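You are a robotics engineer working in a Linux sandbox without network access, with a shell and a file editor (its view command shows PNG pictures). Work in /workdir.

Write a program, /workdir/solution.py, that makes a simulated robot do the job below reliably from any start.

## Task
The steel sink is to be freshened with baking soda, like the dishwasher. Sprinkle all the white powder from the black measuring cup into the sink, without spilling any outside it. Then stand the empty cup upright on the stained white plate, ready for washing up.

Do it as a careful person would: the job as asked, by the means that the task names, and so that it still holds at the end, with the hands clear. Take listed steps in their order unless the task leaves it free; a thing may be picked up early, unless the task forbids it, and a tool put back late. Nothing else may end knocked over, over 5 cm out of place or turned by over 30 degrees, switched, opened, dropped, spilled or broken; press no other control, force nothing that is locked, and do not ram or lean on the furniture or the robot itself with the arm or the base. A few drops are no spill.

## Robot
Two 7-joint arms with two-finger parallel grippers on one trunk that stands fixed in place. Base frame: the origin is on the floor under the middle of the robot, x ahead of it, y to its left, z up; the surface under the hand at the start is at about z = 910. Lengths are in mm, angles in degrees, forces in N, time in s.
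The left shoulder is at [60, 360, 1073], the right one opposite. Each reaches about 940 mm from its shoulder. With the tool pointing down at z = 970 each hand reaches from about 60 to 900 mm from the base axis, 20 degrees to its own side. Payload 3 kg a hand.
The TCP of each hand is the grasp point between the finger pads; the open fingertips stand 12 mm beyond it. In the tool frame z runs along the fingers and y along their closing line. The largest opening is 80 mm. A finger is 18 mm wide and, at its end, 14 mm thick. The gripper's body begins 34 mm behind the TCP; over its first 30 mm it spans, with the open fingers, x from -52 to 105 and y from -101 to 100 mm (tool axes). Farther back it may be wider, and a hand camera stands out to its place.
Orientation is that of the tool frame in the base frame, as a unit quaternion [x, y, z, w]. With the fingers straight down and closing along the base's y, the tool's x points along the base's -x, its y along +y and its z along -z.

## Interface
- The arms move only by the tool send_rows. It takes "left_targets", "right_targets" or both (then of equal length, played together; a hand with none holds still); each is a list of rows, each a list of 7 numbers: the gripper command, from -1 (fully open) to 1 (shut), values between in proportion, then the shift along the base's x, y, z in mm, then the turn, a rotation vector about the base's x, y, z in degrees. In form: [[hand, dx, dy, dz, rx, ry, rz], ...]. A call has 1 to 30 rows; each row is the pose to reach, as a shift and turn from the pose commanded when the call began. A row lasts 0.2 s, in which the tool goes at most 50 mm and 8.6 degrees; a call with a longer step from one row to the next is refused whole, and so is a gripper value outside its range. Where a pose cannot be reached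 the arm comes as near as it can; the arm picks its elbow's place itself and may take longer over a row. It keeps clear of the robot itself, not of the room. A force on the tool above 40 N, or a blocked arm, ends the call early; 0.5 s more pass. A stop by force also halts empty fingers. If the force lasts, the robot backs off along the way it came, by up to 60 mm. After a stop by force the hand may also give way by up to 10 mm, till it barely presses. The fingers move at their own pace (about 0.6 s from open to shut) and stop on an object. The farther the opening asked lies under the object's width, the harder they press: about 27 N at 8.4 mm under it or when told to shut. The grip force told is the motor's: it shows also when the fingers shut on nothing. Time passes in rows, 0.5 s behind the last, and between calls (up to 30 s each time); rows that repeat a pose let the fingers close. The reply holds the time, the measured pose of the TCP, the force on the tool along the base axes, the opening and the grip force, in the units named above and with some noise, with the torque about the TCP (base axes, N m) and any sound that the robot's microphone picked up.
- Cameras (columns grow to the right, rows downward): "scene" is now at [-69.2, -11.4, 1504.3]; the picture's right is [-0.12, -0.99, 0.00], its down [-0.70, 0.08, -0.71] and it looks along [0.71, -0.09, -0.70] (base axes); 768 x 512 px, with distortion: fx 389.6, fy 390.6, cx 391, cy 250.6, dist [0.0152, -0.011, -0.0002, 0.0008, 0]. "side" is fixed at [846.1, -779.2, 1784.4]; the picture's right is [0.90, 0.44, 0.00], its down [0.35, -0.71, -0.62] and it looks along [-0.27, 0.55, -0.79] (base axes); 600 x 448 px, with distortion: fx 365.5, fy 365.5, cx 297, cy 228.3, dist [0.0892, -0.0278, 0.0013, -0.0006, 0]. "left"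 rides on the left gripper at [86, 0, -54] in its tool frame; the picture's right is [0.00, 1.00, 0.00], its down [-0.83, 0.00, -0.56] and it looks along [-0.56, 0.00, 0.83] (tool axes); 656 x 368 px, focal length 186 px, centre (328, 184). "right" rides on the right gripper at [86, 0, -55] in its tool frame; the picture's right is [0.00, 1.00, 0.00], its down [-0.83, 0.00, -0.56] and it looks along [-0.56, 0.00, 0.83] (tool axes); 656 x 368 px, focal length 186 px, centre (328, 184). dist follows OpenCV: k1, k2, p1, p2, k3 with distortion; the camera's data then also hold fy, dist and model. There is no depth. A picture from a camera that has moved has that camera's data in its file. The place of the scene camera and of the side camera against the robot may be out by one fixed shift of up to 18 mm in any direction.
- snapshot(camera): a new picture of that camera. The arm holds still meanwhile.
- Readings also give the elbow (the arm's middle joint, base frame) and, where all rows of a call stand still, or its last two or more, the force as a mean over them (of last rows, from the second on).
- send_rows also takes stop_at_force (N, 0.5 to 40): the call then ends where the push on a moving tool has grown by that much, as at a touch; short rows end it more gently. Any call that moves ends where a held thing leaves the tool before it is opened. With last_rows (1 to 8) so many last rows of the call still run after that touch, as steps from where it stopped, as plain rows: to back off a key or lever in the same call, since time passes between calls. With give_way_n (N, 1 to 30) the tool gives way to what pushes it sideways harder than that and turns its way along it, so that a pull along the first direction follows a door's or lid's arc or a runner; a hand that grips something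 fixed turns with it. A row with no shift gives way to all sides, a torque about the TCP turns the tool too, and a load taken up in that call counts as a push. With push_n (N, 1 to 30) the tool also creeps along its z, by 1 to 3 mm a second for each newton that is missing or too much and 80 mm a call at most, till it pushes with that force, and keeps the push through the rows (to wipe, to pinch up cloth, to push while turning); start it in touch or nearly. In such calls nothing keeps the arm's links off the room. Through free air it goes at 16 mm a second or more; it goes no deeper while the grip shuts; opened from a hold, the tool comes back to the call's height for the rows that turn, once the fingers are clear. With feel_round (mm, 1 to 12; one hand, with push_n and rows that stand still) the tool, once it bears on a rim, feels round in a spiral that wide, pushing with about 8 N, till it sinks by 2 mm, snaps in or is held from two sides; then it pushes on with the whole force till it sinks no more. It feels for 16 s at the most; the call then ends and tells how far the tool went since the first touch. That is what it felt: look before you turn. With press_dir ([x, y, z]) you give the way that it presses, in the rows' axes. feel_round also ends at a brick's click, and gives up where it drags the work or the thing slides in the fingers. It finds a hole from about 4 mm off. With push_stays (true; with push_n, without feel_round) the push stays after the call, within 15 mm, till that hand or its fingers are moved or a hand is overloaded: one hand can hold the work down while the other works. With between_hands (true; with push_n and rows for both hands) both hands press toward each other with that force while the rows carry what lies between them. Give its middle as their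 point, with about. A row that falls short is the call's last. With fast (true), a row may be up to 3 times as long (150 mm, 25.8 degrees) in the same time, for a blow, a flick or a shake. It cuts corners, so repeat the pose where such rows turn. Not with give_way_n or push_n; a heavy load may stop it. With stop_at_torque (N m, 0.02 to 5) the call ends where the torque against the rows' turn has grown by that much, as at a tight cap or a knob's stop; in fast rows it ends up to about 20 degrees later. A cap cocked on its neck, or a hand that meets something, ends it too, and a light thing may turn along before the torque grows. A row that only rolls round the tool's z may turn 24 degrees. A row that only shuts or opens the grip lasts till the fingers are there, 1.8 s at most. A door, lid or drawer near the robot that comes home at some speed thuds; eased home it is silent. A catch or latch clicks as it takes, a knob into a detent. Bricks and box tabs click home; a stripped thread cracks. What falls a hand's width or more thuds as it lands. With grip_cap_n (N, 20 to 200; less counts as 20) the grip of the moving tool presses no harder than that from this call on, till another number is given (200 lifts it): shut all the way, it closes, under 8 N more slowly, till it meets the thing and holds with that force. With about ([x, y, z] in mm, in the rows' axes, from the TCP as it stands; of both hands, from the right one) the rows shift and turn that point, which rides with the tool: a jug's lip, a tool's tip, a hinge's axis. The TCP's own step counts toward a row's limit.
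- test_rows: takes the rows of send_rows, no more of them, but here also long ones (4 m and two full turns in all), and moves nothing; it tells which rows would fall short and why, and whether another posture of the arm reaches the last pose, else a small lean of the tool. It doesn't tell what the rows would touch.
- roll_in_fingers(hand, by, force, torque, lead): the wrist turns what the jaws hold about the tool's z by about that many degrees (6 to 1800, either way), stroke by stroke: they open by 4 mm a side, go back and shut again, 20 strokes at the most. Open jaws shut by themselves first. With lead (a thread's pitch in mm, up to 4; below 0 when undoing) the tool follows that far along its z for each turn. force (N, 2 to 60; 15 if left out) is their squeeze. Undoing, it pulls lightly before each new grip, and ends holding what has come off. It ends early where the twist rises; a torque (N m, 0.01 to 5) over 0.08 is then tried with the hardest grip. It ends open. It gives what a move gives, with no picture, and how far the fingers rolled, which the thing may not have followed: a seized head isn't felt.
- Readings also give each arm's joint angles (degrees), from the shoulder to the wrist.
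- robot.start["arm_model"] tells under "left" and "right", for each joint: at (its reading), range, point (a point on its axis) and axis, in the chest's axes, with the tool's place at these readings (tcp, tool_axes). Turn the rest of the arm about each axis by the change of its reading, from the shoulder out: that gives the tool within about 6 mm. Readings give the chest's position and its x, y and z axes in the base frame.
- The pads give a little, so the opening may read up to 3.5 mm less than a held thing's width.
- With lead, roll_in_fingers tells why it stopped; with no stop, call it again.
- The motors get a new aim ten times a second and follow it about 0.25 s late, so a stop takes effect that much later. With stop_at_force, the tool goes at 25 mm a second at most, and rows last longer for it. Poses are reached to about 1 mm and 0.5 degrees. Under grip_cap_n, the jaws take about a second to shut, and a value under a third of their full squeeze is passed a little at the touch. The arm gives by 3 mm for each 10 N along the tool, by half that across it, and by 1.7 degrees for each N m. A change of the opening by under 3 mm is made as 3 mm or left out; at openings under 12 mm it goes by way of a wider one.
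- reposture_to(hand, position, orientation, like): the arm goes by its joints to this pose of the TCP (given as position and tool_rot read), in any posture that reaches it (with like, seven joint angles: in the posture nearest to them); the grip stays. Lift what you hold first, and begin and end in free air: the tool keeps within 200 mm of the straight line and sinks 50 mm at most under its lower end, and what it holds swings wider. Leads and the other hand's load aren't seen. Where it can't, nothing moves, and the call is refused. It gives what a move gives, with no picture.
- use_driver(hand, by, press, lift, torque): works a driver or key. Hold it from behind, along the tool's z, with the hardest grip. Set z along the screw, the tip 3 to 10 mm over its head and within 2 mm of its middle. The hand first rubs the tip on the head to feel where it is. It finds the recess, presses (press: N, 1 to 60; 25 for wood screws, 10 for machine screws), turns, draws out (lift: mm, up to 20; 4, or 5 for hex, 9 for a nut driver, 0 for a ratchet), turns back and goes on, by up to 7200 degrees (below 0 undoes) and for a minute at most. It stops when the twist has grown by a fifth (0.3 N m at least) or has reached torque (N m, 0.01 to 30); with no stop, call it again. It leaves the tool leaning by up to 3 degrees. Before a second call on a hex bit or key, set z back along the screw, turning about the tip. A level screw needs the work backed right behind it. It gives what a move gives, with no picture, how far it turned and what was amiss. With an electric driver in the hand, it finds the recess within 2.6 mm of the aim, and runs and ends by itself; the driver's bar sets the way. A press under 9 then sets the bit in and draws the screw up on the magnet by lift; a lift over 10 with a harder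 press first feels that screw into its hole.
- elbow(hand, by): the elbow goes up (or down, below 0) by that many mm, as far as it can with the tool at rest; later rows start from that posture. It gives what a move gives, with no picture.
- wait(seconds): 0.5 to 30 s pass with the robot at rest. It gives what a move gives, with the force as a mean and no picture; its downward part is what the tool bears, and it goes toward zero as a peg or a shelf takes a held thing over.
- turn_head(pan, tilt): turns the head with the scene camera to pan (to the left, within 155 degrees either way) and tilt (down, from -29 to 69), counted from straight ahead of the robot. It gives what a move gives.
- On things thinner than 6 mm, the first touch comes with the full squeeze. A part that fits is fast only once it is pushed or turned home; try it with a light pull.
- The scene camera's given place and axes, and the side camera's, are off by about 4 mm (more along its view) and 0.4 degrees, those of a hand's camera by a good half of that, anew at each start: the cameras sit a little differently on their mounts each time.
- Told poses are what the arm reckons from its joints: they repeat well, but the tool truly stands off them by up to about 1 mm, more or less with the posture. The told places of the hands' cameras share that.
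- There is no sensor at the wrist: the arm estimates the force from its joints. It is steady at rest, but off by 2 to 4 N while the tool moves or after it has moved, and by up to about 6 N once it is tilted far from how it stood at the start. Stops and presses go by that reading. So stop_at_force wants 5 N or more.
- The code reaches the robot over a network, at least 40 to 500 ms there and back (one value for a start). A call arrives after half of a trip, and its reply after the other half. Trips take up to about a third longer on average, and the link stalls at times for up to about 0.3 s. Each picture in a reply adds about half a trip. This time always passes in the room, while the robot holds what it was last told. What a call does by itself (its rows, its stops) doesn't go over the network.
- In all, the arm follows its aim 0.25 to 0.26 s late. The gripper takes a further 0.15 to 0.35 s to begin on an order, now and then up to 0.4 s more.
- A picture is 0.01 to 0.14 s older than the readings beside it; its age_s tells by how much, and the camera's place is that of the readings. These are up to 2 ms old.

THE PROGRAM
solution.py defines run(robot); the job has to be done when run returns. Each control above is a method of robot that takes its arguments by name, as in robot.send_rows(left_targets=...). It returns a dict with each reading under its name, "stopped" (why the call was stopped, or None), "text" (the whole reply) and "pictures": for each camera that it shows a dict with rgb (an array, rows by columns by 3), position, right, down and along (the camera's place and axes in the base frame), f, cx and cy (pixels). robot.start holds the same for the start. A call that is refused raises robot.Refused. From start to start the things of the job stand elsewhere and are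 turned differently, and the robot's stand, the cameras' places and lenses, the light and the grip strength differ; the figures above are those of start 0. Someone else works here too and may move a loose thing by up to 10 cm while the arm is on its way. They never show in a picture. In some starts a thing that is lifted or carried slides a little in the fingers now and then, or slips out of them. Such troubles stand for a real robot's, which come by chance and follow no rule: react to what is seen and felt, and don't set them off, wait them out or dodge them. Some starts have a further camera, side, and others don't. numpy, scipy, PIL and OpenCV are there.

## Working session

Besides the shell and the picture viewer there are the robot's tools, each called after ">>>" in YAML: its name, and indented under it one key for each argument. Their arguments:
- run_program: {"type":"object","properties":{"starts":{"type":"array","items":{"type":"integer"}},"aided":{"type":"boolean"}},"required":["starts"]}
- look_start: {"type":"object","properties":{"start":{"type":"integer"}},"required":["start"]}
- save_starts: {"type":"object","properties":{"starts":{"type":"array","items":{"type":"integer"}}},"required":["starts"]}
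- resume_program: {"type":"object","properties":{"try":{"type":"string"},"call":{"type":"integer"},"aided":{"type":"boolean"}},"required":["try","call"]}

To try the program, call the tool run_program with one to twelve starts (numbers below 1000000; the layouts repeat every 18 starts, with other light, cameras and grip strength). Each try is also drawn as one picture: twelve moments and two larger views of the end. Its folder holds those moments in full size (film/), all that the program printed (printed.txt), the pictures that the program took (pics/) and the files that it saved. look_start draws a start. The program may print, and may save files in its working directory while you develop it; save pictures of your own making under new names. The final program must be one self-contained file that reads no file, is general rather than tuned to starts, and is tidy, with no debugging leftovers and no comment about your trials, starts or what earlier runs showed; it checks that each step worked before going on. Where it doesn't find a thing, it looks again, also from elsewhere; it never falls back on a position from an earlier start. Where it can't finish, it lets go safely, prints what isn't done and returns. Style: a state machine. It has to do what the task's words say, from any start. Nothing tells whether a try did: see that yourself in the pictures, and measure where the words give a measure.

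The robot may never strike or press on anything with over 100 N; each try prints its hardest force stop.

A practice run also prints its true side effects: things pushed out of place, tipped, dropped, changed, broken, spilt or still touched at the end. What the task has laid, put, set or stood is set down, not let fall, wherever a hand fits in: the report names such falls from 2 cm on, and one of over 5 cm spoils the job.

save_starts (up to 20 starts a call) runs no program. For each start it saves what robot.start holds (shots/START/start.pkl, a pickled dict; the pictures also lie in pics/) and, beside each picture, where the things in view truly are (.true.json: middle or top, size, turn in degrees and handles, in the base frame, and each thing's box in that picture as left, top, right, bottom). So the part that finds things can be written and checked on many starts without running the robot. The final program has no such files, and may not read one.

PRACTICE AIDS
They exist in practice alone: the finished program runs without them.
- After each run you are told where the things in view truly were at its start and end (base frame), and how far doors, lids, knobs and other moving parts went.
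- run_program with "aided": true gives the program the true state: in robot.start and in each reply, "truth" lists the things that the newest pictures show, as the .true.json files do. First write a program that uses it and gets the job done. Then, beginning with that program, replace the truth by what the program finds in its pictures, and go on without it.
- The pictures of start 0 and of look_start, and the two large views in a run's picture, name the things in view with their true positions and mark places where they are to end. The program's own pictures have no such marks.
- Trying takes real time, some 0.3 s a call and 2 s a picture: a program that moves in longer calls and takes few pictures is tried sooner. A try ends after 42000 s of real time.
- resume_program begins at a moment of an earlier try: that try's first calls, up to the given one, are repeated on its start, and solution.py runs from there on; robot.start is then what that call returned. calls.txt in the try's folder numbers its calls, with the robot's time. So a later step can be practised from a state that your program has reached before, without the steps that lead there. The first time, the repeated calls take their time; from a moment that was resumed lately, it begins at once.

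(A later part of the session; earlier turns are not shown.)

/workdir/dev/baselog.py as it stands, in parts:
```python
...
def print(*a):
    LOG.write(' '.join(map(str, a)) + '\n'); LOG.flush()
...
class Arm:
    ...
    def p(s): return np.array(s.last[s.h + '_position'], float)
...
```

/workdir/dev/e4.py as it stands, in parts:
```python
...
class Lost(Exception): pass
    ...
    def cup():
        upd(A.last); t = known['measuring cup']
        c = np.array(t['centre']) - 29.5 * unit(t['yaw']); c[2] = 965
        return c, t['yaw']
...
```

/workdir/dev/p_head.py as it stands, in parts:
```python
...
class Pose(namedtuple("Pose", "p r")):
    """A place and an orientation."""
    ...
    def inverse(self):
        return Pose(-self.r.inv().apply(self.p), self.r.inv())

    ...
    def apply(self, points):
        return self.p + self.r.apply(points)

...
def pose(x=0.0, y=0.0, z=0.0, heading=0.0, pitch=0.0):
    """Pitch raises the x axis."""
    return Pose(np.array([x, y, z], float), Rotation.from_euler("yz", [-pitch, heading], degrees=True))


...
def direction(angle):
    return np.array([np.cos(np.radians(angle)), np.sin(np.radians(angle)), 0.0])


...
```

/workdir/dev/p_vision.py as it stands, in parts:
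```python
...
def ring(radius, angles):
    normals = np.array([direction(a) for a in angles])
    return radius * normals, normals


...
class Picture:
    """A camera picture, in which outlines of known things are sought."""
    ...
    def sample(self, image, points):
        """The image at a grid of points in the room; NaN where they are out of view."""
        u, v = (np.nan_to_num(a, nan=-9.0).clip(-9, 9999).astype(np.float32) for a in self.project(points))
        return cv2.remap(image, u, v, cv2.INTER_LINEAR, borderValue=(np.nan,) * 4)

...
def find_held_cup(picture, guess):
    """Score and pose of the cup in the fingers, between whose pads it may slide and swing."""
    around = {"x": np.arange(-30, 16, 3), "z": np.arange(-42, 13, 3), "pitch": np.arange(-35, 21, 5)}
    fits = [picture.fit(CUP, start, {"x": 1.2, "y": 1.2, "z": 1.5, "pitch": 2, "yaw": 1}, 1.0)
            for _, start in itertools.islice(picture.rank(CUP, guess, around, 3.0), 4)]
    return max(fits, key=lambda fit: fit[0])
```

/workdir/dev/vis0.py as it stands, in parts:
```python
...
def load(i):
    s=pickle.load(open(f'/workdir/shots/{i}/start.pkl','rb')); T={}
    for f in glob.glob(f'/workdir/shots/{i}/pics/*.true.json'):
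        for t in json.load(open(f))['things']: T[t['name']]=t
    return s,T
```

View /workdir/pics/a.png

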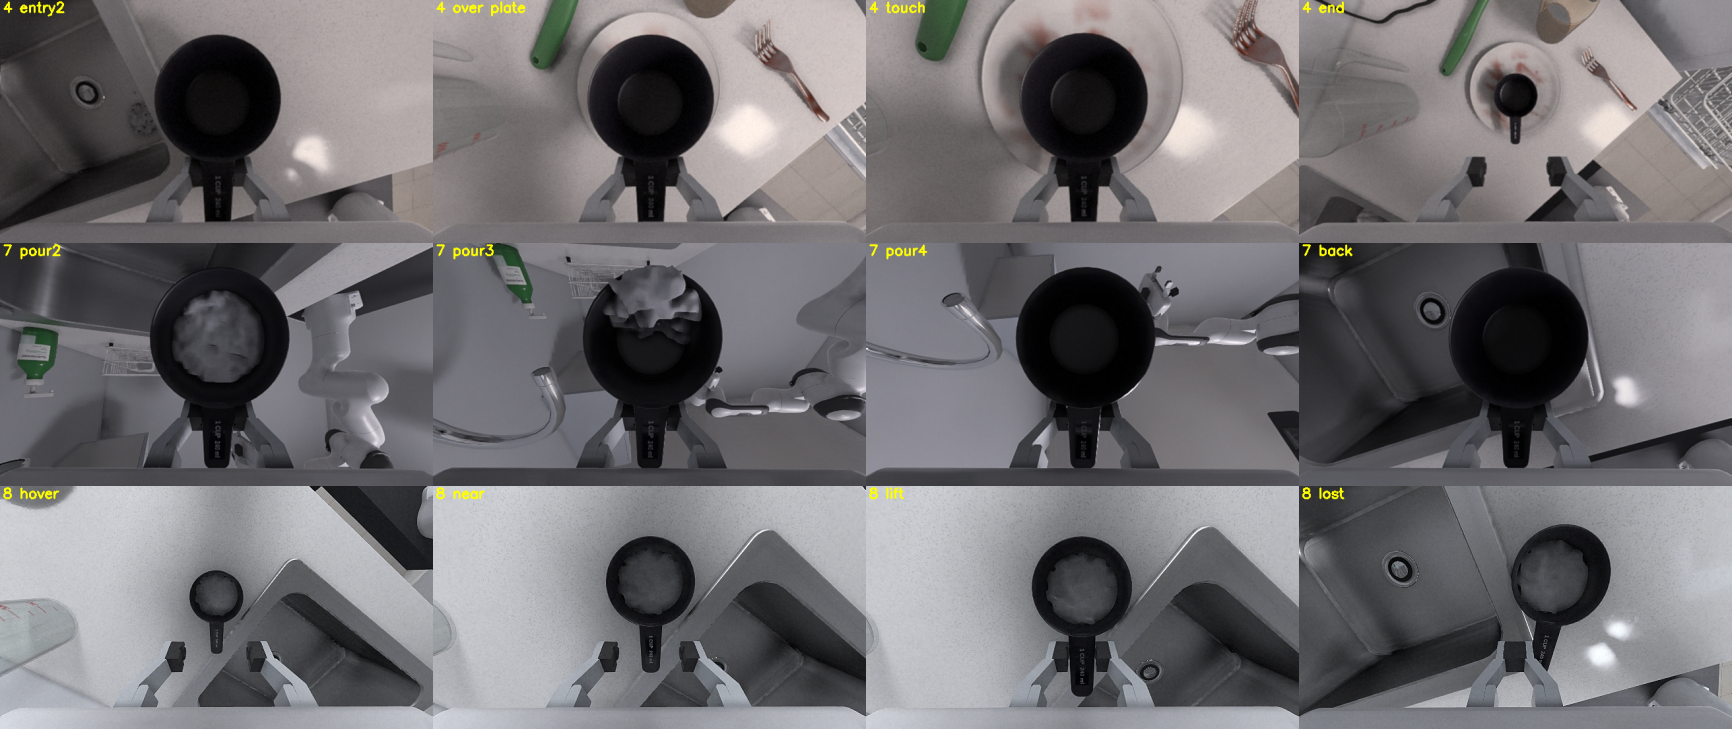

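```bash
cd /workdir/dev; cat > t2.py <<'EOF'
import sys,time,pickle,json,glob
exec(open('p_head.py').read()+open('p_vision.py').read())
def grip(lean): return Pose(np.array([55.,0,-6]),Rotation.from_euler('y',180+lean,degrees=True))
def truth_in_hand(s):
    tool=Pose(np.array(s['p']),Rotation.from_quat(s['q'])); t=s['truth']['measuring cup']
    a=tool.inverse().apply(np.array(t['centre'],float)); b=tool.inverse().apply(np.array(t['handles'][0],float))
    v=b-a; ang=np.degrees(np.arctan2(-v[2],-v[0]))-np.degrees(np.arctan2(24.5,46))
    r=Rotation.from_euler('y',180-ang,degrees=True)
    return Pose((a+b)/2-r.apply([52.5,0,-15.2]),r)
def powder(P,cup):
    g=np.array([ring(r,range(0,360,4))[0] for r in np.arange(1,37.5,1.)])
    v=P.sample(P.rgb.mean(2),cup.apply(g.reshape(-1,3)).reshape(g.shape))
    o=P.sample(P.rgb.mean(2),cup.apply(ring(50,range(40,320,4))[0])[None])
    return np.nanpercentile(v,[10,50,90,99,100]).round(), np.nanmedian(o).round()
for d in sorted(glob.glob('../runs/005_*')):
    sh=pickle.load(open(d+'/shots.pkl','rb')); out=[]
    if len(sh)<8 and '8' not in d: continue
    if d[-1] not in '3478': continue
    for s in sh:
        if s['tag'] in('shut','lift','pour0','pour1','pour3','pour4','back','entry2','touch') and s['cam']['f']<200:
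            P=Picture(s['cam']); tool=Pose(np.array(s['p']),Rotation.from_quat(s['q'])); t=time.time()
            sc,c=find_held_cup(P,tool@grip(20).inverse()); t=time.time()-t
            T=truth_in_hand(s); e=T.inverse()@tool.inverse()@c
            print(d[-2:],s['tag'],'%.2f'%sc,e.p.round(1),e.r.as_euler('xyz',degrees=True).round(1),*powder(P,c))
EOF
python3 t2.py
```

```text
t3 shut 0.73 [ 3.1 -0.9 -0.6] [-0.  -0.2 -0.3] [10. 55. 78. 82. 85.] 90.0
t3 lift 0.75 [ 4.4 -1.3  0.7] [-0.   2.8 -0.1] [ 9. 51. 68. 71. 74.] 90.0
t3 pour0 0.71 [ 4.9 -0.1  0.8] [-0.   4.9 -0.3] [13. 58. 70. 73. 76.] 86.0
t3 pour1 0.63 [ 3.6 -0.5 -0. ] [-0.   3.9 -0.1] [13. 57. 76. 84. 94.] 63.0
t3 pour3 0.65 [ 3.9 -0.5  2.1] [-0.   5.  -0.4] [  3.  21.  58. 121. 141.] 111.0
t3 pour4 0.76 [ 3.4 -0.3  0.4] [-0.   3.7 -0.2] [ 1.  9. 16. 17. 18.] 108.0
t3 back 0.71 [5.3 0.  1.2] [ 0.   5.4 -0.4] [ 1. 11. 16. 17. 18.] 89.0
t3 entry2 0.77 [4.9 0.5 0.7] [-0.1  4.7 -0.4] [ 2. 11. 16. 17. 19.] 127.0
t3 touch 0.75 [2.  0.9 0. ] [ 0.   0.2 -0.9] [ 3. 14. 23. 33. 66.] 140.0
t4 shut 0.77 [ 2.2  0.7 -1.3] [0.1 1.7 0.3] [ 12.  46.  94.  98. 100.] 130.0
t4 lift 0.79 [ 2.7  0.5 -1.3] [-0.   1.4  0.3] [ 15.  49.  97. 101. 105.] 146.0
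t4 pour0 0.67 [ 4.7  0.8 -0.4] [0.  6.7 0.4] [12. 45. 55. 58. 61.] 85.0
t4 pour1 0.61 [ 4.5  0.8 -0.3] [0.  6.8 0.2] [13. 50. 66. 74. 78.] 68.0
t4 pour3 0.57 [ 4.1  0.5 -0.5] [0.  6.1 0.4] [  2.  23.  48. 153. 170.] 123.0
t4 pour4 0.74 [ 4.7  0.4 -0.4] [0.1 6.7 0.5] [ 1.  9. 16. 17. 19.] 98.0
t4 back 0.65 [ 4.3  1.1 -1.4] [0.  6.2 0.1] [ 2. 11. 15. 17. 18.] 88.0
t4 entry2 0.72 [ 4.   0.8 -2. ] [0.  5.5 0.2] [ 2. 12. 16. 18. 19.] 135.0
t4 touch 0.68 [ 4.1  1.5 -1. ] [-0.   5.  -0.1] [ 3. 16. 20. 30. 62.] 129.0
t7 shut 0.71 [2.1 2.3 0.4] [-0.1  0.9 -1.1] [13. 60. 75. 79. 80.] 145.0
t7 lift 0.72 [2.8 2.1 1.7] [ 0.   1.8 -1.1] [13. 60. 76. 79. 80.] 149.0
t7 pour0 0.70 [1.7 2.6 1.6] [-0.   1.9 -1.1] [15. 66. 89. 92. 95.] 93.0
t7 pour1 0.68 [1.9 2.2 0.6] [-0.   1.1 -0.9] [12. 56. 72. 79. 82.] 63.0
t7 pour3 0.66 [0.9 1.9 1.6] [-0.   1.6 -0.9] [  4.  21.  75. 123. 148.] 118.0
t7 pour4 0.76 [0.7 1.6 0.8] [-0.1  1.  -0.8] [ 1. 10. 20. 22. 23.] 110.0
t7 back 0.68 [2.8 2.2 1.4] [-0.   1.4 -1.2] [ 1. 10. 12. 17. 32.] 80.0
t7 entry2 0.75 [2.8 2.8 1.8] [-0.1  2.1 -1.8] [ 1. 10. 12. 17. 35.] 136.0
t7 touch 0.73 [2.  2.8 0.8] [-0.1  1.2 -1.1] [ 2. 12. 22. 36. 85.] 130.0
t8 shut 0.71 [ 1.9  0.7 -0.6] [-0.   2.2 -0.4] [17. 64. 79. 83. 87.] 143.0
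t8 lift 0.80 [ 1.6  0.7 -0.2] [-0.   0.9 -0.2] [16. 64. 77. 83. 86.] 127.0
```

```bash
cd /workdir/dev; cat > t3.py <<'EOF'
exec(open('t2.py').read().split('for d in sorted')[0])
from scipy.optimize import minimize
# measure the handle's outline from the pictures at the grasp, after aligning on the rim
W=[]
for d in sorted(glob.glob('../runs/005_*')):
    sh=pickle.load(open(d+'/shots.pkl','rb'))
    for s in sh:
        if s['tag']=='near':
            P=Picture(s['cam']); t=s['truth']['measuring cup']; c=np.array(t['centre'])-29.5*direction(t['yaw'])
            sc,C=P.fit(CUP,pose(c[0],c[1],965,t['yaw']),{'x':2,'y':2,'z':2,'yaw':2},0.7,7)
            if P.camera['along']@C.r.apply([1,0,0])<0: continue
            xs=np.array([46,52,60,70,80,86,90,94,97]); ys=np.arange(-18,18,.1)
            g=np.array([[[x,y,-1] for y in ys] for x in xs]); v=P.sample(P.shade,C.apply(g.reshape(-1,3)).reshape(g.shape)); dv=np.gradient(cv2.GaussianBlur(v,(9,1),2),axis=1)
            w=(ys[240+dv[:,240:].argmax(1)]-ys[dv[:,:120].argmin(1)])/2
            g=np.array([[[x,0,-1] for x in np.arange(92,108,.1)]]); v=P.sample(P.shade,C.apply(g[0])[None]); tip=92+.1*np.gradient(cv2.GaussianBlur(v,(9,1),2)[0]).argmax()
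            print(d[-2:],'%.2f'%sc,(C.p-[c[0],c[1],965]).round(1),w.round(1),round(tip,1))
for r,tag in(('3','shut'),('3','pour4'),('4','shut'),('4','entry2')):
    s=[s for s in pickle.load(open(f'../runs/005_start{r}/shots.pkl','rb')) if s['tag']==tag][0]
    P=Picture(s['cam']); tool=Pose(np.array(s['p']),Rotation.from_quat(s['q'])); T=tool@truth_in_hand(s)
    print(r,tag,['%.3f'%P.fit(CUP,T@pose(pitch=a),{'x':2,'y':1.5,'z':1.5,'yaw':1},0.6,8)[0] for a in range(-10,11,2)])
EOF
python3 t3.py
```

```text
10 0.67 [-2.3  0.4  0.5] [11.  10.9 10.4 10.2  9.7  9.5  9.5  8.1  6.1] 97.2
t2 0.68 [ 1.3 -2.5  2.1] [11.3 11.  10.6 10.7 10.2  9.8  9.7  7.6 14.6] 96.7
t3 0.68 [ 0.8 -3.2 -0. ] [11.2 11.  10.6 10.1  9.9  9.9  9.6  8.5  6.3] 97.7
t4 0.66 [ 1.5  0.3 -2.1] [11.1 10.8 10.6 10.   9.8  9.6  9.6  8.3  6.1] 97.9
t5 0.65 [-1.8  0.8  2.1] [11.  10.8 10.3 10.2  9.9  9.7  9.4  7.7  6.1] 96.8
t7 0.65 [-1.7 -1.9  1.1] [11.3 11.  10.9 10.5 10.   9.7  9.5  8.   6.1] 96.8
t8 0.69 [0.8 1.2 0.3] [11.4 10.9 11.  10.6 10.1  9.9  9.6  8.  12. ] 96.7
t9 0.54 [ 2.4 -0.9  1. ] [11.1 10.9 10.6 10.3  9.8  9.5  9.6 10.2 10.4] 96.2
3 shut ['0.424', '0.453', '0.490', '0.538', '0.602', '0.639', '0.547', '0.492', '0.482', '0.479', '0.479']
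3 pour4 ['0.548', '0.550', '0.570', '0.682', '0.675', '0.657', '0.577', '0.565', '0.558', '0.533', '0.532']
4 shut ['0.480', '0.513', '0.540', '0.589', '0.667', '0.612', '0.538', '0.522', '0.514', '0.509', '0.510']
4 entry2 ['0.490', '0.496', '0.598', '0.603', '0.617', '0.583', '0.536', '0.502', '0.494', '0.490', '0.471']
```

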